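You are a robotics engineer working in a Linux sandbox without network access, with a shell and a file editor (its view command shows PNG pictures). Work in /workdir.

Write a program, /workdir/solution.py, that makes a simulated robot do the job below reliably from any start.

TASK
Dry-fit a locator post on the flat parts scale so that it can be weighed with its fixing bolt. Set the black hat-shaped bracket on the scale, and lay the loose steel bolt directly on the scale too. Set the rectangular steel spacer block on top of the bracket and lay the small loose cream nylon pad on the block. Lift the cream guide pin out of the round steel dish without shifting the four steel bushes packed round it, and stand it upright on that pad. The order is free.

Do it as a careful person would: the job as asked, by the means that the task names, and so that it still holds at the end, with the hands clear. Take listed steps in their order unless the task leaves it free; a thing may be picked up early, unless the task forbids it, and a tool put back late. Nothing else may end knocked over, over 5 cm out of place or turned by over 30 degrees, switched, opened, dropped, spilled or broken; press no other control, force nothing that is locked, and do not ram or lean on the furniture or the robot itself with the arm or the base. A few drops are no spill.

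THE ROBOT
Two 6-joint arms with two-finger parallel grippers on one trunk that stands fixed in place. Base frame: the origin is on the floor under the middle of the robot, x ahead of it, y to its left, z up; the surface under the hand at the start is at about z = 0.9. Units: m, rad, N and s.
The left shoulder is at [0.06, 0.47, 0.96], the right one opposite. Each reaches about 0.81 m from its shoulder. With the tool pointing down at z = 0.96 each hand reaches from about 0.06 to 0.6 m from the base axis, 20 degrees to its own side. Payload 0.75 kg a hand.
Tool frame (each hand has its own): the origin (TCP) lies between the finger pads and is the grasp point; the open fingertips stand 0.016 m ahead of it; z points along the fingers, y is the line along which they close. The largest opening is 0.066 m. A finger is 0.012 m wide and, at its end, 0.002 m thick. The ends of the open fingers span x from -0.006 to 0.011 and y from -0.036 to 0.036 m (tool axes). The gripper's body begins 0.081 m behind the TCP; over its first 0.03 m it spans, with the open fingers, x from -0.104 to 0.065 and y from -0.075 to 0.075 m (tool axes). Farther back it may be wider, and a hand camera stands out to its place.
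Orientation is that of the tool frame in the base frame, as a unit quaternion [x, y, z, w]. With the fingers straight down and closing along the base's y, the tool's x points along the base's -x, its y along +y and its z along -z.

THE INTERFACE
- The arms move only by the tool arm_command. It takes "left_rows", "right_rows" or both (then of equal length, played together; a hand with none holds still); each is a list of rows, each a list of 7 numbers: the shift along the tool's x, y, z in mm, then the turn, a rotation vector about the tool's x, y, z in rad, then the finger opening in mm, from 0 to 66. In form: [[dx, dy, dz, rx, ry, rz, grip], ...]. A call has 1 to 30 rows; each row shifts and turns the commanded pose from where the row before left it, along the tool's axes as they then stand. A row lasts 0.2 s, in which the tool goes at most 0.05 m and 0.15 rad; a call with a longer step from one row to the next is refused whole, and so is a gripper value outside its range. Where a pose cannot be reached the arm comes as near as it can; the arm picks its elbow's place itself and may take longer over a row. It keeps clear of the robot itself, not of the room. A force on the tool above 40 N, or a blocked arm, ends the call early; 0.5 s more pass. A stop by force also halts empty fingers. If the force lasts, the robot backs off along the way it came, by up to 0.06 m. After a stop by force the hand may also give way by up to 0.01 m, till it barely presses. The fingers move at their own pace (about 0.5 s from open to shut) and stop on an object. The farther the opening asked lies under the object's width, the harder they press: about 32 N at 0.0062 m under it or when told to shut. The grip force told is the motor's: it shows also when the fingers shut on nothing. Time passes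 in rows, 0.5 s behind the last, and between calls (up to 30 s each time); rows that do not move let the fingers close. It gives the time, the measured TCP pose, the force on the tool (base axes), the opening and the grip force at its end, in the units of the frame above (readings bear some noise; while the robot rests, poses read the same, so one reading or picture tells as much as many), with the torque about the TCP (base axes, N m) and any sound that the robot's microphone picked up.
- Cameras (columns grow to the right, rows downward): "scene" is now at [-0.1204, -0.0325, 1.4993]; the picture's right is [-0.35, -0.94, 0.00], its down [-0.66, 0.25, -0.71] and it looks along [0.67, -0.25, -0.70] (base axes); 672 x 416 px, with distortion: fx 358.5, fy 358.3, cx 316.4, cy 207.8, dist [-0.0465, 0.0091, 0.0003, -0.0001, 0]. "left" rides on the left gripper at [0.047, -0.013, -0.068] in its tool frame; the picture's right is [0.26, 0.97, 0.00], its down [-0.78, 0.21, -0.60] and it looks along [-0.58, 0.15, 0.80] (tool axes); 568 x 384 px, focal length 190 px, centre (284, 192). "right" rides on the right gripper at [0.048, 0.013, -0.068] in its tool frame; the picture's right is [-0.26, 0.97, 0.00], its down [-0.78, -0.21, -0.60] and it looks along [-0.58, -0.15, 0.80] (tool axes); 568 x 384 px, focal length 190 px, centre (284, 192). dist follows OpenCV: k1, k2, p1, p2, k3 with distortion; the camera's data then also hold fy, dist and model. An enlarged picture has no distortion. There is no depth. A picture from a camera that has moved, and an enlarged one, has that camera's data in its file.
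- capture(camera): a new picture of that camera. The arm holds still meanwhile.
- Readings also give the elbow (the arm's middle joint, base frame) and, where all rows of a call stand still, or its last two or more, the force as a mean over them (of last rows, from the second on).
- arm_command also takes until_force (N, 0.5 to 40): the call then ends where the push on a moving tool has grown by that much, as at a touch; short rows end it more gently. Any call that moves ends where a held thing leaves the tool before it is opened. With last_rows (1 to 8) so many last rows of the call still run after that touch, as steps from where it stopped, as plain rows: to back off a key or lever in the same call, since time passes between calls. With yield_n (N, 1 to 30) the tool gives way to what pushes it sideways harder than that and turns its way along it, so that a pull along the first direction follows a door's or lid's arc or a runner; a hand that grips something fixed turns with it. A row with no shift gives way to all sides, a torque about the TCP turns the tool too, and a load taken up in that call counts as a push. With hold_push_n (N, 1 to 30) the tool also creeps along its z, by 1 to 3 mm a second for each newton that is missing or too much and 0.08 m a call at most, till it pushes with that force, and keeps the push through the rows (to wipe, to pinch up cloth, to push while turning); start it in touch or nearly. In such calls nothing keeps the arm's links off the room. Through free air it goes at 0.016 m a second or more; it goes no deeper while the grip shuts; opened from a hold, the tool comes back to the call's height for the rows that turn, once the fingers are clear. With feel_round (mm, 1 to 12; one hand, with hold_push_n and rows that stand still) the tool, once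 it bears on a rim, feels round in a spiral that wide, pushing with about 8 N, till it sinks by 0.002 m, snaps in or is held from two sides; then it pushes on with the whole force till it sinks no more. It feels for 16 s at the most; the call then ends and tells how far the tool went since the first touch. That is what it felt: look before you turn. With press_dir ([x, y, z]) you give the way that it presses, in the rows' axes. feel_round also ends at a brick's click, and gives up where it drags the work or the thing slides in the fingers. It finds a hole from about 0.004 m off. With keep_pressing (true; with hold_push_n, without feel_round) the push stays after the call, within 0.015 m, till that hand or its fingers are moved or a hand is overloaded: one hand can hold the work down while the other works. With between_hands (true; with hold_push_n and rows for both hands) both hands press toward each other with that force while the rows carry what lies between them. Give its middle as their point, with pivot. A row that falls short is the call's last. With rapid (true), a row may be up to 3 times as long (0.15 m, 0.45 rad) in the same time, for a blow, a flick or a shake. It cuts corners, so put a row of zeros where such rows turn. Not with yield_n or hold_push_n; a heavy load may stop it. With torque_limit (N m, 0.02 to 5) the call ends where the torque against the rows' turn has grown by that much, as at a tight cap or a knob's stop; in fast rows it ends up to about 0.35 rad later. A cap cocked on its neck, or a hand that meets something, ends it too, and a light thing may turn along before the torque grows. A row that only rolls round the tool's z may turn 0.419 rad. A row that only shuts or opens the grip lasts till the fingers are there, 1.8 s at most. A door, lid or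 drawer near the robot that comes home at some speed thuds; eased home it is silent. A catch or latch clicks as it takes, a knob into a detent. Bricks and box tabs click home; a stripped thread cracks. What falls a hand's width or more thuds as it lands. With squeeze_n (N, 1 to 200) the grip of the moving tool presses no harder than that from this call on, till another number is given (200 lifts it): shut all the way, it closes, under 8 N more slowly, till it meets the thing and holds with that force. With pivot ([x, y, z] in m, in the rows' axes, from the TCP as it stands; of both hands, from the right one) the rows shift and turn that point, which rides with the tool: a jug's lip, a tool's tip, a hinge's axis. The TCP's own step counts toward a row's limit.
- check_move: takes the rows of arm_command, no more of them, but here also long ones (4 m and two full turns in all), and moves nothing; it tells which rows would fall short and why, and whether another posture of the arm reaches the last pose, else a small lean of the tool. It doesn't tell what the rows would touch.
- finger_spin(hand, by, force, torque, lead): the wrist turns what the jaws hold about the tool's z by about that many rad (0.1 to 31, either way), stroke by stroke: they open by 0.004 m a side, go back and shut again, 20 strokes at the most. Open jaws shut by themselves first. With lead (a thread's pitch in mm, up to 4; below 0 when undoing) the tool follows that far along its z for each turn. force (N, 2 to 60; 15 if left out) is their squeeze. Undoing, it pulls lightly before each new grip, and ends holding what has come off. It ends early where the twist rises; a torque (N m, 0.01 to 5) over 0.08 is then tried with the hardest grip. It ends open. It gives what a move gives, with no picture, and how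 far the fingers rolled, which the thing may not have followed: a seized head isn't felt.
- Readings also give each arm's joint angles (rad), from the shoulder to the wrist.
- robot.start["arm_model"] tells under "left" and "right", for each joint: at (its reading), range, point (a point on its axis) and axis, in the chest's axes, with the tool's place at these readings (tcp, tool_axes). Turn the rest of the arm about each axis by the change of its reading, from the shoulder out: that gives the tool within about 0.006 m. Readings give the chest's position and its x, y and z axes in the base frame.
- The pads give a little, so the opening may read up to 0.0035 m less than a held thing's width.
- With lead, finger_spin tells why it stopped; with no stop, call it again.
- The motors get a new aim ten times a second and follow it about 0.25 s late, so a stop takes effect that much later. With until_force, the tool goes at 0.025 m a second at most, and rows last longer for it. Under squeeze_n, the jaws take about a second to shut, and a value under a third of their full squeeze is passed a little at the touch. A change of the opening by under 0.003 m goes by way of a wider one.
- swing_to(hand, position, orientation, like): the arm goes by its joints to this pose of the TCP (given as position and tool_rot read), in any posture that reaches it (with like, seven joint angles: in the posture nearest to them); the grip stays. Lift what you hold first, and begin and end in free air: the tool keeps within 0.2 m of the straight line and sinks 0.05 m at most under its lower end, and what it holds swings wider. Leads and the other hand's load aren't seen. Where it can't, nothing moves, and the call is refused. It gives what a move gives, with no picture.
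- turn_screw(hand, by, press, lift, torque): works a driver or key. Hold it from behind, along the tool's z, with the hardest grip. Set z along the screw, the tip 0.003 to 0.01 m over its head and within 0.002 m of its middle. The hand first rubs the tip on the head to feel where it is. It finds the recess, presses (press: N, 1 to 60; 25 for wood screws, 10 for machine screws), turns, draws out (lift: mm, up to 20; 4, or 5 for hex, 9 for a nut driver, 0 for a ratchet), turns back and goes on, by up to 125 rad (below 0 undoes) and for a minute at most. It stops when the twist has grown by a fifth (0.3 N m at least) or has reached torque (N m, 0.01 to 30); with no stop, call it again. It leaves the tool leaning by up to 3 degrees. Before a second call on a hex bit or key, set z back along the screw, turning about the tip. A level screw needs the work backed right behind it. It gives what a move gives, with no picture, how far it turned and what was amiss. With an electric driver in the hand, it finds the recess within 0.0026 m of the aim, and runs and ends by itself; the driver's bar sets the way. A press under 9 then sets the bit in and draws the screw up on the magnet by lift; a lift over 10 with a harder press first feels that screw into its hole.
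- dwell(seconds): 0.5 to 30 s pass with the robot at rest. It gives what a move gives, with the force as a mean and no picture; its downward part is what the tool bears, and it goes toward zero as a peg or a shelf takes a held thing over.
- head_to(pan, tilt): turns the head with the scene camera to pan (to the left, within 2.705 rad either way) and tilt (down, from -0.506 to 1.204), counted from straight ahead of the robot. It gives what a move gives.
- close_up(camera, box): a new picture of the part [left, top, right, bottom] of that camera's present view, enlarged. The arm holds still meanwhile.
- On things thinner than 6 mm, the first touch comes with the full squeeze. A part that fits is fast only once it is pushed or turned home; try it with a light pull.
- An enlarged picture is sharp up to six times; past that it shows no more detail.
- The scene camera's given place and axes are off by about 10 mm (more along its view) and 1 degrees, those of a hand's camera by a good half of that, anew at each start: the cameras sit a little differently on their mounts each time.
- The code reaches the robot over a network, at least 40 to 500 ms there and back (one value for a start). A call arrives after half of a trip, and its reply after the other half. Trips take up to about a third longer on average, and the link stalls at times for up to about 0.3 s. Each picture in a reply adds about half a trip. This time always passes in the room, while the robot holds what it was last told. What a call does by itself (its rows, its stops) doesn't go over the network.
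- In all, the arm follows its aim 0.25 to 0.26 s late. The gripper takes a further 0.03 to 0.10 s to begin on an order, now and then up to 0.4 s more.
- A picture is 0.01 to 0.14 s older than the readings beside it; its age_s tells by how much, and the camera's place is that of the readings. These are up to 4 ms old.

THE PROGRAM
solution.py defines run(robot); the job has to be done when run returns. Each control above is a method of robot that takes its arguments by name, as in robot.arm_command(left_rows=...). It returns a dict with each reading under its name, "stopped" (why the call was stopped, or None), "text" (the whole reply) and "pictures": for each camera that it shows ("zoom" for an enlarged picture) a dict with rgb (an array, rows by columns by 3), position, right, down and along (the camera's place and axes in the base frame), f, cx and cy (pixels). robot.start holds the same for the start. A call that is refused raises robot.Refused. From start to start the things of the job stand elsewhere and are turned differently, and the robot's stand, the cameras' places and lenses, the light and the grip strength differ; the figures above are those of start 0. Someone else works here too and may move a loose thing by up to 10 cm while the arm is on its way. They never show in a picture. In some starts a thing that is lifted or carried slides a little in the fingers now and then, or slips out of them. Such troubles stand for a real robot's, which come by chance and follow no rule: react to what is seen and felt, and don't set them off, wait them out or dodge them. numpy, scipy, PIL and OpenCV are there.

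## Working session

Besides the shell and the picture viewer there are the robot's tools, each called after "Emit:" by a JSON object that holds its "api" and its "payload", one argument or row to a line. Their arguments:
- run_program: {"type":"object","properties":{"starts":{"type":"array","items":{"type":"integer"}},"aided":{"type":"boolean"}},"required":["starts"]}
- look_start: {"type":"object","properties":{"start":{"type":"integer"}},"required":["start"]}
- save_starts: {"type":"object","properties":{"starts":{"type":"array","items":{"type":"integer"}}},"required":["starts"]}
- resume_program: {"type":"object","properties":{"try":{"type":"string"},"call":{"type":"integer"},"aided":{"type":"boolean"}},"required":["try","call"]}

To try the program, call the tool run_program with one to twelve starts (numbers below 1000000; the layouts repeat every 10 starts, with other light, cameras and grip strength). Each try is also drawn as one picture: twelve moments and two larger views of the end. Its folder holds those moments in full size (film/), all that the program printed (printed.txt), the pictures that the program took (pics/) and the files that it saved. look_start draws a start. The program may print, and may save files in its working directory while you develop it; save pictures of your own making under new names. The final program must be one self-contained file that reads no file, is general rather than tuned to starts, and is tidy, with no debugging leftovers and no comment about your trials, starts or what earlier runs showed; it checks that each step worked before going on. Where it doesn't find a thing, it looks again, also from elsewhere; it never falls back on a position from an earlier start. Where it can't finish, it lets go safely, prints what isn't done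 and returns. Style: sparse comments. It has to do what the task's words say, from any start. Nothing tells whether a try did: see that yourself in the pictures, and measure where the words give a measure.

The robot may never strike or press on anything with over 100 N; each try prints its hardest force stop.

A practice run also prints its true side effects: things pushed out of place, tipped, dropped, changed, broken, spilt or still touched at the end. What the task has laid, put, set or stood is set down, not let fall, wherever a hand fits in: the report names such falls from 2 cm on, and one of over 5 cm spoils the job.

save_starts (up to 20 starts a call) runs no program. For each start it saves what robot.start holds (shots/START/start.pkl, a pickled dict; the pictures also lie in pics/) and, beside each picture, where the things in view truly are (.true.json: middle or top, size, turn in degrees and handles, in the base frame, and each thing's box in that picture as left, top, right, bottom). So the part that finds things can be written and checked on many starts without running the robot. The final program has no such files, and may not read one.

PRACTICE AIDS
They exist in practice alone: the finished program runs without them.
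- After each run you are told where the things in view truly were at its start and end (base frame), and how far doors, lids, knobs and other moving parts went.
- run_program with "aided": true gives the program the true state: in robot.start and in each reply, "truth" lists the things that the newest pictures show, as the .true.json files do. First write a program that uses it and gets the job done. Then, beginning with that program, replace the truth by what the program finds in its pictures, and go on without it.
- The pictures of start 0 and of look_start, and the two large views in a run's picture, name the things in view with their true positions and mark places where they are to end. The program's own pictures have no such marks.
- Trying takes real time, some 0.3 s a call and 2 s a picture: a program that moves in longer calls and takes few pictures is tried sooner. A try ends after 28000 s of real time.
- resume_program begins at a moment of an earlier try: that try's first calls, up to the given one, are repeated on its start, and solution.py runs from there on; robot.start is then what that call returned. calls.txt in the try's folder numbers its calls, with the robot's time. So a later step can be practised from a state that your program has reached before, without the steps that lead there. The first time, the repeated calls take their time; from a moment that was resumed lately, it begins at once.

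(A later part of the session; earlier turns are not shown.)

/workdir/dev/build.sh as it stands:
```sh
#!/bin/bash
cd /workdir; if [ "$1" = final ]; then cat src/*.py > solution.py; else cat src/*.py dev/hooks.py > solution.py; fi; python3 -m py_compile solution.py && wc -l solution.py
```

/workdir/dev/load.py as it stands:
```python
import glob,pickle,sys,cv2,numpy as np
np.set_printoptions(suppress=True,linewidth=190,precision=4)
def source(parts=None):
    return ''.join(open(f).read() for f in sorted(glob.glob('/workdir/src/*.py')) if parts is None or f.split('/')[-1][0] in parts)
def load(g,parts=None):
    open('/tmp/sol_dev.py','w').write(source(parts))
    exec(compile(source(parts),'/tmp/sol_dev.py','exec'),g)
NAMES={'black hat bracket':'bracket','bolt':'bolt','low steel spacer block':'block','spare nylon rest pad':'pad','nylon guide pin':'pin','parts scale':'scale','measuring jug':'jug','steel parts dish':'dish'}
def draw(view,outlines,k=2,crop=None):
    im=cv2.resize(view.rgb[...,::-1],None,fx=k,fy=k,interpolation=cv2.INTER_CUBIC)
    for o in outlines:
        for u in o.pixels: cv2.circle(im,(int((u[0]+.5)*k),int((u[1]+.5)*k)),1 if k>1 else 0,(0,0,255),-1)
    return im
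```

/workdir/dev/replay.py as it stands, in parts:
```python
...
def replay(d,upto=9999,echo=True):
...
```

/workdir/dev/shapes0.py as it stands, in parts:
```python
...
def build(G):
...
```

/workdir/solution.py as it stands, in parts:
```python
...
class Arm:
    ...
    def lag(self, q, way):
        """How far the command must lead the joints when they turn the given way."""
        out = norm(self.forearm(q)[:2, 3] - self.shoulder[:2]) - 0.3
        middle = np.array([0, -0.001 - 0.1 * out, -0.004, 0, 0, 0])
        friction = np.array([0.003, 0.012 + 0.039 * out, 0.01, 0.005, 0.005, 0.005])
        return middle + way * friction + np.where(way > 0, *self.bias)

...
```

```bash
cd /workdir
cut -c1-260 runs/008_start0/trace.txt | sed -n 1,75p
```

```text
[7] see head  scale 0.89
[7] see head  scale 0.89
[7] see head  dish 0.83
[7] see head  dish 0.83
[8] see head  dish 0.94 pin 0.90[-5.3 15.1  0.3]
[8] see head  post 0.86
[9] see head  post 0.79
[9] see head  bracket 0.84[ 2.8 12.9 -0. ]
[10] see head  bracket 0.88[ 3.2 12.6 -0. ]
[10] see head  pad 0.79[ 2.8 16.3  0. ]
[11] see head  pad 0.91[ 2.3 16.5 -0. ]
[11] see head  block 0.59[ 0.8 14.5 -0. ]
[12] see head  block 0.80[ 0.5 14.4 -0. ]
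[12] see head  bolt 0.58[ 2.6 11.5 -0.5]
[13] see head  bolt 0.90[ 3.8 11.9 -0.5]
[13] see head  scale 0.90 dish 0.84 pin 0.86[-3.9 14.   0.3] post 0.84 bracket 0.86[ 2.6 11.8 -0. ] pad 0.80[ 1.9 15.3 -0. ] block 0.66[ 0.3 13.9 -0. ] bolt 0.59[ 3.6 11.6 -0.5]
[13] see head  scale 0.92 dish 0.90 pin 0.85[-4.4 14.9  0.4] pad 0.83[ 2.2 16.5 -0. ] block 0.61[ 0.4 14.9 -0. ]
[13] see head  scale 1.00 post 0.87 bracket 0.87[ 3.1 12.7 -0. ] pad 0.80[ 2.4 16.6 -0. ] block 0.67[ 0.6 15.  -0. ] bolt 0.51[ 4.3 12.5 -0.5]
[13] plan bracket right cost 0.2 (0.1) w 0.044 [ 375.1 -274.1  925.9] pitch 22 yaw -251 -> [436.2 -45.4 943.9] pitch 22 yaw 1
[14] drive right 388mm miss [ 1.8  0.9 -8.4] q [ 0.1 17.2  2.8 -4.  -0.1  5.8] F [11.4 13.3  6.8]
[15] eye True [97.3 99. ] [ 2.9  1.   2.1 -0.9 -0.3 -4.4]
[15] see right  scale 0.87 dish 0.60 post 0.85 bracket 0.98[2.  1.9 0. ] pad 0.88[ 1.7  4.3 -0. ] block 0.93[ 0.3  3.4 -0. ] | tool moved [ 0.8 -3.1 -2.4][-1.9  0.5 -1.8]
[16] drive right 4mm miss [ 1.   0.8 -2.8] q [-0.6 11.1 -6.8  0.2  6.2 -5.8] F [-11.  -12.8  -9.3]
[17] see right  scale 0.89 bracket 0.88[-0.5 -0.9  0.1] pad 0.77[-0.6  0.9 -0. ] block 0.87[-1.8  0.3 -0. ] bolt 0.46[-0.2 -1.  -0.5] | tool moved [-2.5 -2.2  1.6][-0.1 -0.1 -0.3]
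[18] fingers (np.float64(0.066),) 0.0659 0.0
[19] drive right 156mm miss [ 0.  -1.2 -0.7] q [-3.1 -0.6  3.2  0.1 -0.9 -2.8] F [ 1.7 -0.4  6.1]
[20] see right  scale 0.98 dish 0.63 pin 0.70[-3.7  1.3  0.4] bracket 0.95[-3.2  0.6  0.1] pad 0.97[-2.3  1.3 -0. ] block 0.79[-3.2  1.1  0. ] | tool moved [ 1.2  0.5 -1.4][-0.6  0.1 -0.1]
[21] drive right 47mm miss [-0.2  0.2 -1. ] q [ 1.9  1.3  1.4 -2.1 -2.3  6.5] F [ 0.8 -1.3  6.8]
[22] see right  scale 0.70 dish 0.62 pin 0.61[-3.9  1.2  0.5] bracket 0.95[-3.6  0.4  0.2] pad 0.98[-2.4  1.2 -0. ] block 0.80[-3.3  1.   0. ] | tool moved [-0.1 -0.1 -0.2][ 0.1  0.  -0. ]
[23] drive right 34mm miss [-0.4 -0.1 -0.7] q [-1.5  0.3  3.2  4.  -1.7 -4.7] F [ 0.9 -0.8  6. ]
[24] see right  scale 0.95 dish 0.64 pin 0.59[-3.7  1.1  0.4] bracket 0.95[-3.8  0.4  0.2] pad 0.87[-2.3  1.1 -0. ] | tool moved [ 0.1  0.  -0.4][-0. -0. -0.]
[25] drive right 22mm miss [ 0.  -1.1  0.7] q [-5.9 -1.3  0.7  5.4  4.1 -9.7] F [ 1.4 -0.8  6.2]
[26] see right  scale 0.93 dish 0.77 pin 0.78[-3.7  1.1  0.4] bracket 0.92[-3.8  0.4  0.3] | tool moved [ 0.1 -0.  -0.1][ 0.1 -0.  -0. ]
[27] fingers (0.0,) 0.0433 31.9
[28] see right  scale 0.98 dish 0.80 pin 0.46[-3.7  1.   0.4] bracket 0.95[-3.5  0.4  0.3] inhand[-0.5  0.1 -0.1][-0.1  0.1  0.1] | tool moved [ 0.1  0.  -0.1][-0. -0. -0.]
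[29] drive right 40mm miss [-0.7  0.  -3.7] q [ 3.4  8.3  1.2 -5.7 -0.5  7.5] F [ 2.1  1.4 -9.5]
[30] see right  scale 0.92 dish 0.63 pin 0.67[-3.7  0.9  0.4] bracket 0.90[-4.  -0.1  0.5] inhand[-0.  -0.   0.2][-0.1  0.3  0.1] pad 0.83[-2.5  0.9 -0. ] block 0.76[-3.3  0.7  0. ] | tool moved [-0.3 -0.1 -0.3][-0.1  0.1 -0. ]
[30] plan bracket right cost 0.2 (0.1) w 0.044 [ 368.1 -286.8  962. ] pitch 21 yaw -251 -> [433.6 -59.2 943.4] pitch 23 yaw 0
[31] drive right 236mm miss [-3.9  3.   1.1] q [ 5.8 -4.2  2.5  9.2 -2.1 -6.1] F [1.6 2.  5.1]
[32] see right  scale 0.92 dish 0.88 bracket 0.89[-3.3 -0.5  0.9] inhand[ 0.1 -0.  -0.1][ 0.  -0.3 -0. ] block 0.83[-4.   0.5  0. ] | tool moved [-0.9  0.7  0.1][-0. -0.  0.]
[33] drive right 19mm miss [-0.3  0.9 -0.1] q [ 0.5  3.4 -6.3  3.3  4.5 -0.4] F [0.7 1.1 4.6]
[34] see right  scale 0.86 bracket 0.92[-3.7 -0.5 -0.1] inhand[ 0. -0.  0.][0.1 0.  0. ] block 0.86[-3.9  0.5  0. ] | tool moved [ 0.  -0.1 -0. ][-0.   0.   0.1]
[35] drive right 9mm miss [0.9 1.4 2.2] q [ -1.2   5.8 -18.4   5.9  12.7  -7.2] F [0.6 1.9 7.6]
[36] see right  scale 0.92 bracket 0.89[-4.  -0.   0.4] inhand[ 0. -0.  0.][0.1 0.  0. ] block 0.89[-3.8  0.5  0. ] | tool moved [-0.1  0.1 -0. ][-0.  -0.1  0.1]
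[37] fingers (np.float64(0.066),) 0.0659 0.0
[38] drive right 59mm miss [-0.5  0.9  3.2] q [ 2.5 -2.  -6.1 -2.4  4.2  8.2] F [ 1.5  1.3 -8. ]
[39] see right  scale 0.93 dish 0.94 bracket 0.94[-4.2 -0.6  0.1] block 0.82[-4.4  0.2 -0. ] | tool moved [-0.6  0.5  0.1][-0.1  0.  -0.2]
[39] plan bolt right cost 2.1 (0.4) w 0.0096 [ 335.6 -406.7  917.7] pitch 32 yaw -72 -> [406.3  -0.3 935.6] pitch 32 yaw 0
[40] fingers (np.float64(0.031599999999999996),) 0.032 0.0
[41] drive right 351mm miss [ 1.8  1.1 -1.3] q [ 0.6  7.2 -2.3 -1.9 -5.1 -3.3] F [10.4  8.6  0.7]
[42] see right  bolt 0.62[-3.9 -0.3 -0.5] | tool moved [-0.2 -0.1 -0. ][0.  0.1 0.1]
[43] drive right 49mm miss [ 2.1  0.7 -0.5] q [-4.4  6.2 -6.3  2.9 -3.6 -8.6] F [-0.4  1.   6.5]
[44] see right  bolt 0.70[-4.3 -0.5 -0.6] | tool moved [0.5 0.2 0.4][-0.  -0.  -0.1]
[45] drive right 34mm miss [-0.8  0.6 -1. ] q [3.5 2.6 1.5 0.3 0.9 7.4] F [-0.7  1.2  6.9]
[46] see right  bolt 0.65[-4.4 -1.2 -0.6] | tool moved [0.2 0.2 0.1][-0. -0. -0.]
[47] drive right 22mm miss [-0.   0.4 -0.1] q [ 1.2  2.1 -1.9  0.6  2.4  1.9] F [1.  3.9 8.7]
[48] see right  bolt 0.77[-4.4 -1.5 -0.6] | tool moved [0. 0. 0.][-0. -0. -0.]
[49] fingers (0.0,) 0.0082 31.9
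[50] see right  bolt 0.91[-4.4 -1.1 -0.1] inhand[-0.4  0.1 -0.7][0.1 0.2 0.3] | tool moved [-0. -0. -0.][-0. -0. -0.]
[51] drive right 40mm miss [-0.1  0.3 -1.7] q [-2.7  5.7 -1.8  6.3 -0.6 -6.9] F [  2.7  -0.2 -10.2]
[52] see right  bolt 0.86[-4.2 -2.3  0. ] inhand[-0.3 -0.1  1.1][-0.  -1.7 -0. ] | tool moved [0. 0. 0.][0. 0. 0.]
[52] plan bolt right cost 1.9 (0.4) w 0.0096 [ 335.5 -406.9  954.9] pitch 32 yaw -72 -> [405.7  -0.4 935.3] pitch 31 yaw 0
[54] drive right 414mm miss [0.2 0.1 4.8] q [-1.  -4.5 -7.8  3.7  6.5  1.3] F [2.3 2.7 4.9]
[55] see right  scale 0.98 dish 0.91 pin 1.00[-3.9  0.2  0.4] bracket 0.88[-3.7 -0.9  0.2] block 0.79[-3.8 -0.  -0.1] bolt 0.86[-4.1 -0.8  0.3] inhand[-0.1  0.  -1.1][ 0.  -0.9 -0.1] | tool moved [ 0.2  0.1 -0.2][ 0.1 -0.2 -0. ]
[56] drive right 21mm miss [-1.1  0.7 -0.7] q [ 1.2 -1.5  4.2  2.9 -4.5  4. ] F [-0.8 -0.1  4.4]
[57] see right  scale 0.99 dish 1.00 pin 0.92[-4.1  0.2  0.5] bracket 0.91[-3.7 -0.8  0.1] bolt 0.81[-3.8 -0.8  0.6] inhand[-0.1  0.2 -0.7][-0.1 -0.9 -0. ] | tool moved [ 0.2 -0.  -0.7][-0.3  0.1  0.1]
[58] drive right 9mm miss [0.2 1.1 2.1] q [  3.3  -1.8  -0.5 -10.2  -2.5   2.3] F [ 5.8 14.6 12.1]
[59] see right  scale 0.96 pin 0.28[-4.   0.2  0.5] bracket 0.91[-3.6 -0.8  0.1] bolt 0.81[-5.  -0.9 -0. ] inhand[ 0.7  0.1 -0.1][ 0.   0.6 -0. ] | tool moved [-0.2  0.2  0. ][ 0. -0. -0.]
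[60] fingers (np.float64(0.031599999999999996),) 0.0308 0.2
[61] drive right 58mm miss [ 0.7 -1.6  6.7] q [-2.7 -8.7 -6.5  2.5  9.1  0.7] F [ 2.3  3.4 -8. ]
[62] see right  scale 0.92 dish 0.93 pin 0.80[-3.9  0.1  0.5] bracket 0.88[-3.5  0.1  0.1] block 0.71[-3.5 -0.  -0.1] bolt 0.76[-4.4 -0.1 -0.4] | tool moved [ 0.2  0.4 -0.3][ 0.2 -0.2 -0.2]
[62] plan block right cost 0.1 (0.1) w 0.03 [ 482.2 -183.4  919.1] pitch 22 yaw -242 -> [438.5 -62.6 959.4] pitch 22 yaw -270
[63] fingers (np.float64(0.052),) 0.0523 0.0
[65] drive right 215mm miss [ 1.1 -2.2  1.5] q [ -1.   -0.7  -6.9 -10.6   5.2   7.1] F [24.  11.   6.1]
[66] see right  scale 0.93 dish 0.63 pin 0.78[-4.3 -0.3  0.5] bracket 0.82[-4.  -0.3  0.1] block 0.92[-3.6 -0.5 -0.1] bolt 0.70[-4.9 -0.5 -0.4] | tool moved [ 0.4 -0.5  1.1][-0.2  0.  -0. ]
```

View /workdir/runs/008_start0/film.png

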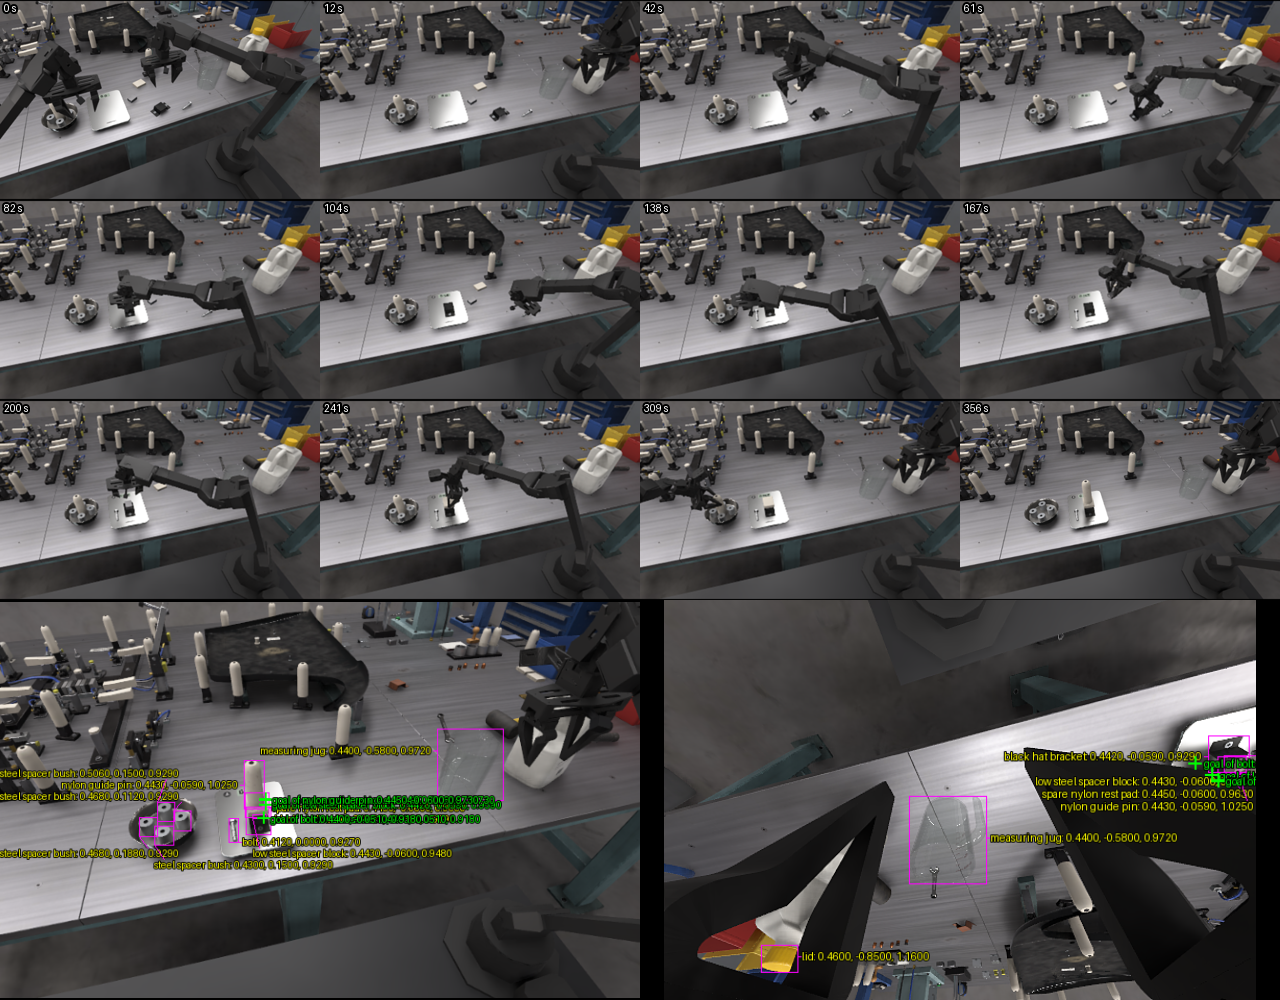

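```bash
cd /workdir; sed -n 76,200p runs/008_start0/trace.txt | sed -E 's/(scale|dish|post) [0-9.]+ //g; s/ +/ /g; s/ q \[[^]]*\]//' | cut -c1-200 | awk 'NR>14'
```

```text
[81] see right bracket 0.94[-4.3 -0.9 0.3] block 0.92[-5.7 -0.2 0.9] inhand[-0. -0. 0.1][-0. -0.1 0.1] bolt 0.92[-4.9 -1. -0.4] | tool moved [-0.2 -0.1 -0. ][0. 0. 0.]
[82] drive right 4mm miss [-0.5 -0.2 -1.6] F [ 0. 2.5 -9.6]
[83] see right bracket 0.95[-4.4 -1. 0.4] block 0.88[-5.5 -0. 0.9] inhand[ 0. -0. 0.1][0.1 0.2 0. ] bolt 0.86[-4.8 -1. -0.4] | tool moved [-0. 0.1 -0.1][ 0.1 -0. -0. ]
[84] drive right 8mm miss [ 0.4 -0. 2.6] F [16.9 20.1 1. ]
[85] see right bracket 0.98[-4.4 -1. 0.5] block 0.86[-4.8 0.1 1.4] inhand[-0.2 -0. 0.1][-0.1 -0.5 0.1] bolt 0.80[-4.8 -1. -0.4] | tool moved [ 0.2 -0. 0. ][ 0. -0. 0.]
[86] fingers (np.float64(0.052),) 0.0523 0.0
[87] drive right 59mm miss [ 0.2 -0.2 3.2] F [ 1.5 0.5 -8. ]
[88] see right pin 0.47[-4. -0.6 0.5] bracket 0.98[-4.3 -1.1 0.5] block 0.87[-4.3 -0.6 0.6] bolt 0.68[-4.6 -1.1 -0.4] | tool moved [-0.3 -0. 0.4][-0.1 -0. -0.2]
[88] plan pad right cost 2.0 (2.0) w 0.06 [ 577.2 -253.1 919.1] pitch 22 yaw 19 -> [438.7 -64.3 975.8] pitch 22 yaw 89
[89] fingers (0.066,) 0.0659 0.0
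[90] drive right 242mm miss [ 0. -0.4 -1. ] F [23.5 10.5 5.2]
[91] see right pad 0.89[-2.7 -0.7 -0.1] | tool moved [ 0.5 0.9 -0.2][-0.2 -0.3 -0.3]
[92] drive right 48mm miss [1.4 0.3 3.3] F [1.1 1.6 6.5]
[93] see right pad 0.96[-3.1 -0.6 -0.1] | tool moved [0.4 0.5 0.5][-0.1 -0. -0.1]
[94] drive right 39mm miss [ 0.1 -0.7 0.4] F [0.7 1.2 6.9]
[95] see right pad 0.95[-3.4 -0.3 -0.1] | tool moved [0.2 0. 0.1][-0.1 0.1 -0. ]
[96] drive right 1mm miss [ 0.5 -0.6 -1.2] F [13.3 4.6 -2.4]
[97] see right pad 0.98[-3.5 -0.4 -0. ] | tool moved [-0.1 0. -0.2][-0.1 0.1 0. ]
[98] drive right 22mm miss [-0.7 1.7 -0.3] F [-0.9 -0.5 5. ]
[99] see right pad 0.95[-3.6 -0.4 -0. ] | tool moved [ 0. 0. -0.1][-0. 0.1 -0. ]
[100] fingers (0.0,) 0.0589 32.6
[101] see right pad 0.97[-3.3 -0.2 -0.1] inhand[-0.8 -0.1 0.3][-0.4 -0.7 -0.2] | tool moved [-0. 0. 0.][-0. 0. -0.]
[102] drive right 40mm miss [ 0.3 0.1 -1. ] F [ 2. 0.9 -9.2]
[103] see right pad 0.94[-2.7 -0.3 0.2] inhand[ 0.1 0. -0.2][0. 0.1 0. ] | tool moved [0.6 0. 0.2][-0.1 -0.1 -0.1]
[103] plan pad right cost 2.0 (2.0) w 0.06 [ 577.5 -250.5 957. ] pitch 22 yaw 19 -> [438.1 -63.8 974.4] pitch 21 yaw 89
[104] drive right 241mm miss [-0.7 -0.9 2.1] F [-16.1 -14.9 -6.5]
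[105] see right pin 0.89[-4.1 0.1 0.4] bracket 0.90[-4.4 -0.3 0.4] pad 0.93[-4.2 0.6 0.5] inhand[-0.1 0.1 0.2][ 0.1 -0.3 0.1] block 0.90[-4.2 0.1 0.6] | tool moved [-0.2 0.5 0.2][ 0. -0.2 -0.1]
[106] drive right 19mm miss [-0.8 0.2 -4.4] F [-6.4 -5.9 1.2]
[107] see right pin 0.92[-4.2 0. 0.4] bracket 0.89[-4.4 -0.4 0.4] pad 0.91[-4.3 0.5 -0. ] inhand[ 0.1 0. -0.2][ 0.1 0.1 -0.1] block 0.91[-4.4 -0.4 0.6] | tool moved [ 0.4 -0.2 -0.3][ 0. 0.1 -0. ]
[108] drive right 5mm miss [ 0.6 -0.3 2.1] F [ 7.1 6. -6.1]
[109] see right pin 0.96[-4.2 0. 0.4] bracket 0.86[-4.4 -0.4 0.3] pad 0.93[-4.3 0.4 -0. ] inhand[-0. 0. 0.1][0. 0. 0.] block 0.87[-4.5 -0.4 0.7] | tool moved [-0.1 0.2 -0.3][-0. 0. 0.]
[110] drive right 12mm miss [1.6 0.7 1.1] F [2.6 1.7 7. ]
[111] see right pin 0.93[-4.2 0. 0.4] bracket 0.90[-4.4 -0.4 0.3] pad 0.95[-4.4 -0. 0.2] inhand[-0. 0. -0.][ 0. -0.1 0.1] block 0.94[-4.5 -0.5 0.7] | tool moved [ 0.1 -0.1 0.2][ 0. -0. -0.]
[112] fingers (0.066,) 0.0659 0.0
[113] drive right 59mm miss [ 0.5 -0.2 1.5] F [ 0.4 2.1 -7.6]
[114] see right pin 0.79[-4.2 0.1 0.4] bracket 0.94[-4.4 -0.4 0.3] pad 0.85[-4.3 -0.1 0.7] bolt 0.84[-5. -0.4 -0.5] | tool moved [-0.2 0.2 0.4][-0.1 -0. 0. ]
[114] plan pin right cost 1.2 (1.1) w 0.036 [461.2 145.7 992.6] pitch 58 yaw 60 -> [ 437.9 -65.2 1048.9] pitch 58 yaw 75
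[114] plan pin left cost 0.2 (0.2) w 0.036 [462.6 154.3 993.6] pitch 46 yaw -75 -> [ 437.1 -56.5 1049.9] pitch 46 yaw -60
[115] drive right 516mm miss [ 6.6 -0. -3.2] F [8.5 0.5 9.6]
[116] drive left 392mm miss [ 0. -0.1 -5.9] F [ 13.7 -17.4 8.6]
[117] eye True [100. 92.9] [ 1.6 0.7 -6.5 -1.8 2. 8.4]
[117] see left pin 0.92[-0.5 -2.5 0.5] bracket 0.72[-1.9 -2.7 0.3] pad 0.87[-1.8 -2.4 0.7] block 0.22[-2. -2.8 0.7] bolt 0.52[-2.1 -2.5 -0.5] | tool moved [-4. -2.6 4. ][-1.9 0.3 1.7]
[118] drive left 10mm miss [ 0.5 -0.1 1.2] F [ 14.6 -20. 11.2]
[119] see left pin 0.88[ 0.3 -3.1 0.5] bracket 0.88[-1.4 -3.2 0.3] pad 0.78[-1.2 -2.8 0.7] bolt 0.77[-1.5 -3. -0.5] | tool moved [-0.4 -1.5 -0.5][-0.2 0.3 -0. ]
[120] fingers (np.float64(0.057999999999999996),) 0.0581 0.1
[121] drive left 136mm miss [ 1.9 0.9 -4.2] F [16.3 -7.2 4.8]
[122] see left pin 0.78[ 0.4 -3.6 0.6] bracket 0.68[-1.5 -3. 0.3] pad 0.98[-1.3 -2.6 0.7] block 0.82[-1.5 -3. 0.7] bolt 0.65[-1.7 -2.8 -0.5] | tool moved [ 0.7 1.1 -3.3][ 0.5 -0.1 0.2]
[123] drive left 43mm miss [ 1. 2.1 -7. ] F [ 2.2 -0.1 6.6]
[124] see left pin 0.83[ 0.4 -3.2 0.7] bracket 0.77[-1.5 -3. 0.3] pad 0.98[-1.3 -2.6 0.7] block 0.85[-1.5 -3. 0.7] bolt 0.63[-1.6 -2.8 -0.5] | tool moved [ 0. 0.3 -0.6][-0.1 -0. -0.1]
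[125] drive left 27mm miss [-0.1 0.4 -2. ] F [2. 0.4 5.9]
[126] see left pin 0.81[ 0.3 -2.8 0.7] bracket 0.66[-1.4 -3. 0.3] pad 0.91[-1.3 -2.7 0.7] block 0.72[-1.4 -3.1 0.7] bolt 0.63[-1.6 -2.8 -0.5] | tool moved [-0.2 -0.3 -0.1][-0. -0. -0.]
[127] drive left 20mm miss [-0.2 0.2 -1.3] F [0.5 1.1 5.4]
[128] see left pin 0.83[ 0.5 -3. 0.7] bracket 0.66[-1.3 -3.1 0.3] pad 0.90[-1.2 -2.8 0.7] bolt 0.78[-1.4 -2.9 -0.5] | tool moved [-0.1 -0.3 -0.4][-0.1 -0. -0.1]
[129] drive left 2mm miss [ 2.8 -1.1 2.3] F [ 8.8 -2.9 -4.5]
[130] see left pin 0.86[ 0.6 -3.1 0.6] bracket 0.67[-1.3 -3.2 0.3] pad 0.95[-1.1 -2.8 0.7] bolt 0.68[-1.4 -3. -0.5] | tool moved [0.2 0.1 0.1][-0. -0. -0.]
[131] drive left 4mm miss [-0.7 -1.3 -2. ] F [-2. -1. 2.4]
[132] see left pin 0.90[ 0.6 -3.2 0.6] bracket 0.68[-1.2 -3.2 0.2] pad 0.90[-1.1 -2.9 0.7] bolt 0.80[-1.3 -3. -0.5] | tool moved [-0.1 -0.2 -0.4][-0. 0. -0.]
[133] drive left 3mm miss [-0.9 -0. -2.4] F [ 9.8 -5.9 -3.7]
[134] see left pin 0.92[ 0.6 -3.4 0.6] bracket 0.64[-1.2 -3.2 0.2] pad 0.94[-1. -2.9 0.7] bolt 0.72[-1.2 -3. -0.5] | tool moved [0.1 0.1 0.2][ 0. -0. -0.]
[135] drive left 1mm miss [0.8 0.2 1.9] F [ 1.9 -0.3 -7.6]
[136] see left pin 0.83[ 0.7 -3.4 0.6] bracket 0.63[-1.2 -3.2 0.2] pad 0.88[-1. -2.9 0.7] bolt 0.66[-1.2 -3. -0.5] | tool moved [-0.1 0. -0. ][-0. -0. 0.]
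[137] drive left 3mm miss [0.3 0.1 1.9] F [-12. 4.6 -0.9]
[138] fingers (0.0, 4) 0.0347 2.8
[139] fingers (0.0,) 0.0339 28.8
[140] see left pin 0.88[ 0.3 -3. 0.4] inhand[ 0.8 -0.1 -0.2][ 0.1 -0.1 -0.1] bracket 0.70[-1.2 -3.2 0.2] bolt 0.80[-1.2 -3. -0.6] | tool moved [-0. -0.1 -0.1][-0. -0. 0.]
[141] drive left 40mm miss [ 1.3 0.4 -1.5] F [ 1.9 -1. -9.7]
[142] see left pin 0.91[ 1.1 -3.3 0.7] inhand[ 0.1 -0.1 -0.2][ 0.1 -0.3 -0. ] bracket 0.71[-1.1 -3.3 0.2] pad 0.99[-0.9 -3. 0.7] block 0.82[-1.1 -3.4 0.7] bolt 0.57[-1.1 -3.1 -0.6] | tool moved [ 0.3 
[142] plan pin left cost 0.2 (0.2) w 0.036 [ 468.6 150.8 1035.6] pitch 45 yaw -76 -> [ 441.2 -60.3 1052.6] pitch 46 yaw -61
[143] drive left 214mm miss [-0.7 -0. -1.2] F [-16.3 21.5 -10.2]
[144] see left pin 0.98[-1. -3.7 -0.3] inhand[0.2 0.1 0.6][ 0.1 0. -0.1] pad 0.61[-1. -2.8 0.6] | tool moved [0.4 0.5 0.4][ 0. -0.1 0.2]
[145] drive left 17mm miss [-1.6 -1.8 1.7] F [ 19.9 -24. 5.2]
[146] see left pin 0.94[-0.9 -3.3 -0. ] inhand[0.1 0. 0.3][ 0. -0.1 -0. ] pad 0.82[-1.1 -2.9 0.6] | tool moved [-0.1 0. 0.3][-0.1 -0.1 0.1]
[147] drive left 4mm miss [1.3 0.6 3.3] F [ 14.3 -19.5 2.8]
[148] see left pin 0.94[-1.2 -3.6 -0.7] inhand[0. 0. 0.2][ 0.1 0. -0.1] pad 0.83[-1. -3. 0.5] | tool moved [-0.1 0.1 0. ][-0. -0. 0.]
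[149] drive left 4mm miss [-0.2 -0.6 -2.6] F [-6.8 10.2 -2.7]
[150] see left pin 0.94[-0.6 -3.3 -0. ] inhand[0. 0. 0.][ 0.1 -0. -0.1] pad 0.82[-0.9 -3. 0.5] | tool moved [-0.1 -0.2 -0.2][-0. 0. 0.]
[151] drive left 3mm miss [-2.2 -0.6 0.2] F [ 1.5 -4. -7.8]
[152] see left pin 0.95[-1.3 -3.8 -0.7] inhand[-0. -0. -0.1][ 0. -0. -0.] pad 0.82[-1. -3.1 0.5] | tool moved [0.1 0.1 0.1][ 0. -0.1 0. ]
[153] drive left 3mm miss [0.5 1.7 1.8] F [-0.9 -0.1 -9.7]
[154] see left pin 0.91[-0.4 -3.6 -0. ] inhand[ 0. -0. -0.][-0. -0. 0.] pad 0.86[-0.8 -3.2 0.4] | tool moved [-0.1 0. -0. ][ 0. -0. 0.]
[155] drive left 12mm miss [ 0.2 -0. 4.8] F [ 11.7 -16.7 1.5]
[156] see left pin 0.93[-0.6 -3.7 -0.7] inhand[ 0.1 -0. 0.1][ 0. -0.1 -0. ] pad 0.82[-0.8 -3.2 0.4] | tool moved [ 0. -0.3 -0. ][-0. 0. 0.]
[157] fingers (np.float64(0.057999999999999996),) 0.0577 0.0
[158] drive left 55mm miss [-0. 1. 5.5] F [ 0.6 -0.1 -6.8]
[159] see left pin 0.95[-0.2 -4.5 0.6] pad 0.82[-0.8 -3.1 0.4] | tool moved [0.2 0.2 0.1][ 0.1 -0.1 -0.1]
[160] drive left 528mm miss [ 4.4 -1.1 -2.7] F [ 8.6 -2.4 9.3]
```

```bash
cd /workdir; cat > dev/t12.py <<'E'
import sys; sys.path.insert(0,'dev')
from load import *
np.set_printoptions(precision=0)
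L=pickle.load(open(sys.argv[1]+'/lag.pkl','rb'))
for side,q0,path,aim,q,pace,free in L:
    u=1.375-q[1]; l=u-q[2]+.196; r=.3059*np.cos(u)+.3*np.cos(l)
    prev=path[-2] if len(path)>1 else q0
    print(side[0],'F' if free else 'c',f'r{r:.2f} u{u:.2f} l{l:.2f}',' | '.join(f'{1000*a:5.0f}{1000*b:5.0f}{1000*c:5.0f}' for a,b,c in zip(q-q0,path[-1]-prev,aim-q)))
E
python3 dev/t12.py runs/008_start0
```

```text
r F r0.37 u1.35 l0.07  1036    0    3 |   582   -4  -39 |  -126   42    3 |    -6    0   -0 |  -798  -37   -5 |   210   -0   -1
r F r0.41 u1.19 l0.15    18    0    4 |   162    0   -7 |  -236    0   -7 |   -19    0   -2 |   297   -0   -1 |   472    0    7
r F r0.35 u1.39 l-0.14  -564    0    0 |  -197    4    2 |   486   32    1 |   440    1    5 |  -185  -33   -4 | -2177  -14   -2
r F r0.35 u1.36 l-0.30     6    1    1 |    22    7    0 |   139   32    1 |    22    7    7 |  -153  -38   -2 |   -49  -15  -10
r F r0.35 u1.33 l-0.42    15    6    4 |    38   14    1 |    75   23   -2 |    22    7    2 |  -106  -35   -1 |   -40  -12   -2
r F r0.35 u1.29 l-0.49     7    6    9 |    33   18    2 |    38   18   -1 |    18    7   -2 |   -62  -33   -6 |   -29  -10    5
r F r0.35 u1.34 l-0.37     3    0   -0 |   -47  -12  -37 |   -75  -21  -11 |   -28   -5    3 |   119   30    2 |    66   14   -3
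r F r0.51 u0.83 l-0.10   617    0    1 |   515    3   -4 |  -790   21   -3 |  -732   -2   -8 |    23  -22   -2 |  2706    8    7
r F r0.51 u0.81 l-0.15   -11   -6   -2 |    11    5   -9 |    41   23    4 |    -5   -4   -8 |   -47  -26   -8 |    19   10    4
r c r0.51 u0.80 l-0.17    -3   -2   -0 |     6   -0  -17 |    12   30   20 |    -0   -6  -12 |   -21  -34  -19 |     3   10   12
r F r0.50 u0.85 l-0.01    18    3    1 |   -50   -7  -53 |  -119  -27   -5 |    12    2    3 |   162   33   -3 |   -32   -8   -7
r F r0.30 u1.55 l-0.25  -322    0   -2 |  -699    0  -32 |   941   -0    4 |  -212    0   -4 |   187    0    4 |   980    0    8
r F r0.30 u1.49 l-0.42    -6   -0    3 |    59   13   -1 |   109   21    9 |    -7   -3   -8 |  -143  -28   -2 |    91   20   15
r F r0.29 u1.45 l-0.54   -15   -6   -2 |    34   12   -1 |    91   29    5 |   -32  -12   -7 |  -114  -38   -5 |    56   17    4
r F r0.29 u1.42 l-0.62   -21  -11   -2 |    35   17   -2 |    45   23    8 |   -25  -14   -8 |   -77  -40   -7 |    30   14    5
r F r0.29 u1.48 l-0.48    -3    0    2 |   -69  -17  -35 |   -72  -19   -5 |    33    5   -4 |   122   31    3 |   -90  -20    3
r F r0.53 u0.72 l-0.08   505    0    3 |   759    3  -11 | -1160   20   15 |    55   -4  -11 |   -52  -20  -12 |  -856   11    5
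r F r0.53 u0.70 l-0.13    -4   -3   -3 |    18   10  -11 |    32   13    7 |    13    5   -5 |   -40  -17   -5 |    14    5    1
r c r0.53 u0.70 l-0.15    -3   -6   -6 |     2    4  -10 |    18   18   10 |    -1    9    7 |   -24  -21   -4 |     4    2    0
r F r0.52 u0.76 l0.01    19    4    5 |   -57   -7  -56 |  -110  -26    1 |    21    3   -6 |   154   31   -7 |   -52  -11   -0
r F r0.51 u0.82 l0.11  -668   -0   -1 |   -59   -0  -56 |   -38    0   16 |   838    0    6 |   355   -0   -8 | -2717   -0   -7
r F r0.51 u0.83 l-0.07    -0    0    0 |    -6    2  -10 |   191   32   13 |     6    3    8 |  -159  -31  -14 |   -71  -13   -3
r F r0.50 u0.82 l-0.18    16    5    3 |    12    7   -5 |    95   27    5 |    14    4    4 |  -111  -34   -4 |   -24   -7   -1
r F r0.51 u0.79 l-0.25     7    4    4 |    23   12   -8 |    41   18    6 |     9    2   -1 |   -54  -26   -5 |   -14   -5    1
r F r0.50 u0.82 l-0.14     3    0    1 |   -31   -6  -56 |   -78  -24   -9 |   -22   -2    5 |    97   27    3 |    45   11    3
r F r0.51 u0.82 l-0.06   487    0    2 |     3    2   -9 |   -82   22    7 |  -711   -2  -10 |  -157  -23   -9 |  2636    8    7
r F r0.51 u0.80 l-0.10   -13   -7   -2 |    18    7  -13 |    22   10    6 |    22   10   -1 |   -25  -13   -9 |    -4   -2   -0
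r F r0.51 u0.80 l-0.10    -0    0   -2 |    -2   -2  -57 |    -3   -7  -10 |     2   -1   -3 |     3    6    1 |     1   -2   -4
r c r0.51 u0.81 l-0.12    -0    3    5 |    -5    0  -53 |    28   28    7 |    -4  -11  -13 |   -33  -31   -7 |    10   12    8
r F r0.50 u0.85 l0.06    14    3    4 |   -39   -3  -50 |  -137  -33   -9 |    13    1   -2 |   164   36    3 |   -38   -8   -4
r F r0.48 u0.95 l0.01  -535    0   -3 |   -96   -0  -49 |   147    0    4 |   276    0    4 |  -195   -0   -7 |  -861   -0   -4
r F r0.48 u0.93 l-0.13    -4   -1   -1 |    13    4  -12 |   130   26   20 |     8    1   -0 |  -142  -30  -19 |     4    0    2
r F r0.48 u0.90 l-0.24    -1    0    0 |    39   11   -9 |    65   14   12 |    -0   -1   -7 |  -105  -25  -13 |     0    1    5
r F r0.48 u0.89 l-0.24     2    3    5 |     0   -3  -53 |     5    7   15 |    -3   -3   -7 |    -9  -10  -14 |     2   10   12
r F r0.49 u0.86 l-0.30     3   -0    1 |    33   16  -12 |    22   12   17 |     1    1    2 |   -58  -31  -19 |    11    3    4
r F r0.49 u0.89 l-0.19     0    0    0 |   -31   -7  -56 |   -83  -22   -5 |     2    1    3 |   118   29   -2 |    -6   -1   -3
r F r0.50 u0.85 l-0.01   312    0    5 |    42   -0   -8 |  -223    0   -8 |   325    0    1 |   319    0   -4 |  -969    0   -3
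r F r0.51 u0.83 l-0.07     2    0    2 |    17    8  -12 |    45   17    6 |     1    1    2 |   -48  -19   -8 |   -16   -6   -0
r F r0.50 u0.84 l-0.05    -3   -2   -0 |    -7   -4  -53 |    -7   -8   -8 |     6    5    0 |     7    9   -0 |    -2   -1    1
r c r0.50 u0.84 l-0.09    -1    1    1 |     6    6  -11 |    28   29   11 |    10    5   -4 |   -33  -26   -5 |   -12  -10   -0
r F r0.50 u0.86 l0.09   -13   -3   -2 |   -30   -2  -53 |  -150  -35   -2 |   -16   -1   -0 |   173   37   -3 |    42    8    1
r F r0.15 u1.93 l0.52  -918    0   -7 | -1066    0  -26 |   634    0   10 |  -266    0   -7 |   700    0    5 |   653    0    4
l F r0.43 u1.12 l0.16  -760   -0   -1 |   696   -6  -41 |  -365   46    6 |     9   -0   -1 |  -678  -39  -12 |   171    0    3
l F r0.48 u0.88 l0.31   -10   -0   -2 |   240  -17  -46 |  -386   58   11 |    57   -0    1 |   410  -41  -11 |  -470   -2   -3
l F r0.41 u1.22 l-0.06   524    0    2 |  -332   -0  -44 |   693    0   13 |  -736    0  -13 |  -718   -0  -13 |  1599    0   10
l F r0.40 u1.20 l-0.22     3   -0    1 |    19    5   -2 |   148   32    1 |   -84  -24  -12 |  -124  -27   -4 |   135   35    5
l F r0.41 u1.16 l-0.29   -23   -8   -2 |    44   15   -1 |    32    9    2 |   -42  -15  -11 |   -73  -23   -5 |    49   19   11
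l F r0.42 u1.12 l-0.35    -8   -5   -4 |    40   18   -5 |    16    8    4 |   -42  -20   -7 |   -38  -22  -12 |    60   27    2
l F r0.42 u1.12 l-0.34    -1    0   -1 |    -1   -2  -42 |    -9   -2   -7 |     4    2   -1 |   -12   -3    0 |    -7   -6   -4
l F r0.42 u1.12 l-0.35     3    4    4 |     8    3   -8 |     5    5    4 |   -11   -7   -4 |    14   12    4 |     9    5    1
l F r0.42 u1.12 l-0.35     3    4    4 |     0   -3  -45 |     1   -1    3 |     2   -0  -11 |     1   -1   -6 |    -4   -1    9
l F r0.41 u1.12 l-0.34     2    1    3 |    -3    0  -40 |    -1   -2  -10 |    -4   -0   -5 |    -6   -2   -2 |    -9   -3    1
l F r0.42 u1.12 l-0.34     1    1    3 |     4    5   -5 |    -5    1   -4 |     1   -3  -10 |     8    2   -1 |     3   12   11
l F r0.42 u1.15 l-0.21     2    0    1 |   -29   -7  -50 |   -93  -24   -4 |    76   16   -4 |    91   22   -3 |  -112  -27   -2
l F r0.52 u0.78 l0.14  -457   -0   -6 |   377    0  -16 |  -732    0    1 |   599   -0    9 |     5   -0  -15 |  -991    0  -14
l F r0.51 u0.79 l0.08    -3   -0    0 |   -15   -8  -64 |    82   44   14 |    -5   -2   -8 |   -74  -39  -16 |    11    5    7
l F r0.51 u0.79 l0.08     7    4    0 |    -4   -1  -60 |     7    8   11 |    -1    2    8 |    -9   -6  -11 |    -4   -3   -7
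l F r0.51 u0.79 l0.07    -5   -4   -4 |     4    3  -16 |    10    5    5 |     6    5    6 |    -8   -2   -6 |    -2    0   -4
l F r0.51 u0.79 l0.08     2    3    3 |    -2   -2  -63 |    -6   -3    0 |   -10   -4   -1 |    10    3   -9 |    16    7   -1
l F r0.51 u0.79 l0.09     4    3    2 |    -2    1  -62 |     0    4   11 |    10    2   -2 |    -2  -11  -17 |    -4   -2   -6
l c r0.51 u0.79 l0.06     2    0    1 |    -4    0  -59 |    36   21   17 |   -19   -7    1 |   -43  -23  -17 |    16    5   -5
l F r0.49 u0.86 l0.20     5    1    3 |   -67   -9  -53 |   -75  -19    1 |    15    2   -4 |   132   29   -5 |   -23   -3   -0
l F r0.19 u1.81 l0.48   752   -0   -1 |  -951   -0  -23 |   671    0    7 |   114    0    4 |  1085    0    6 |  -337   -0  -11
```

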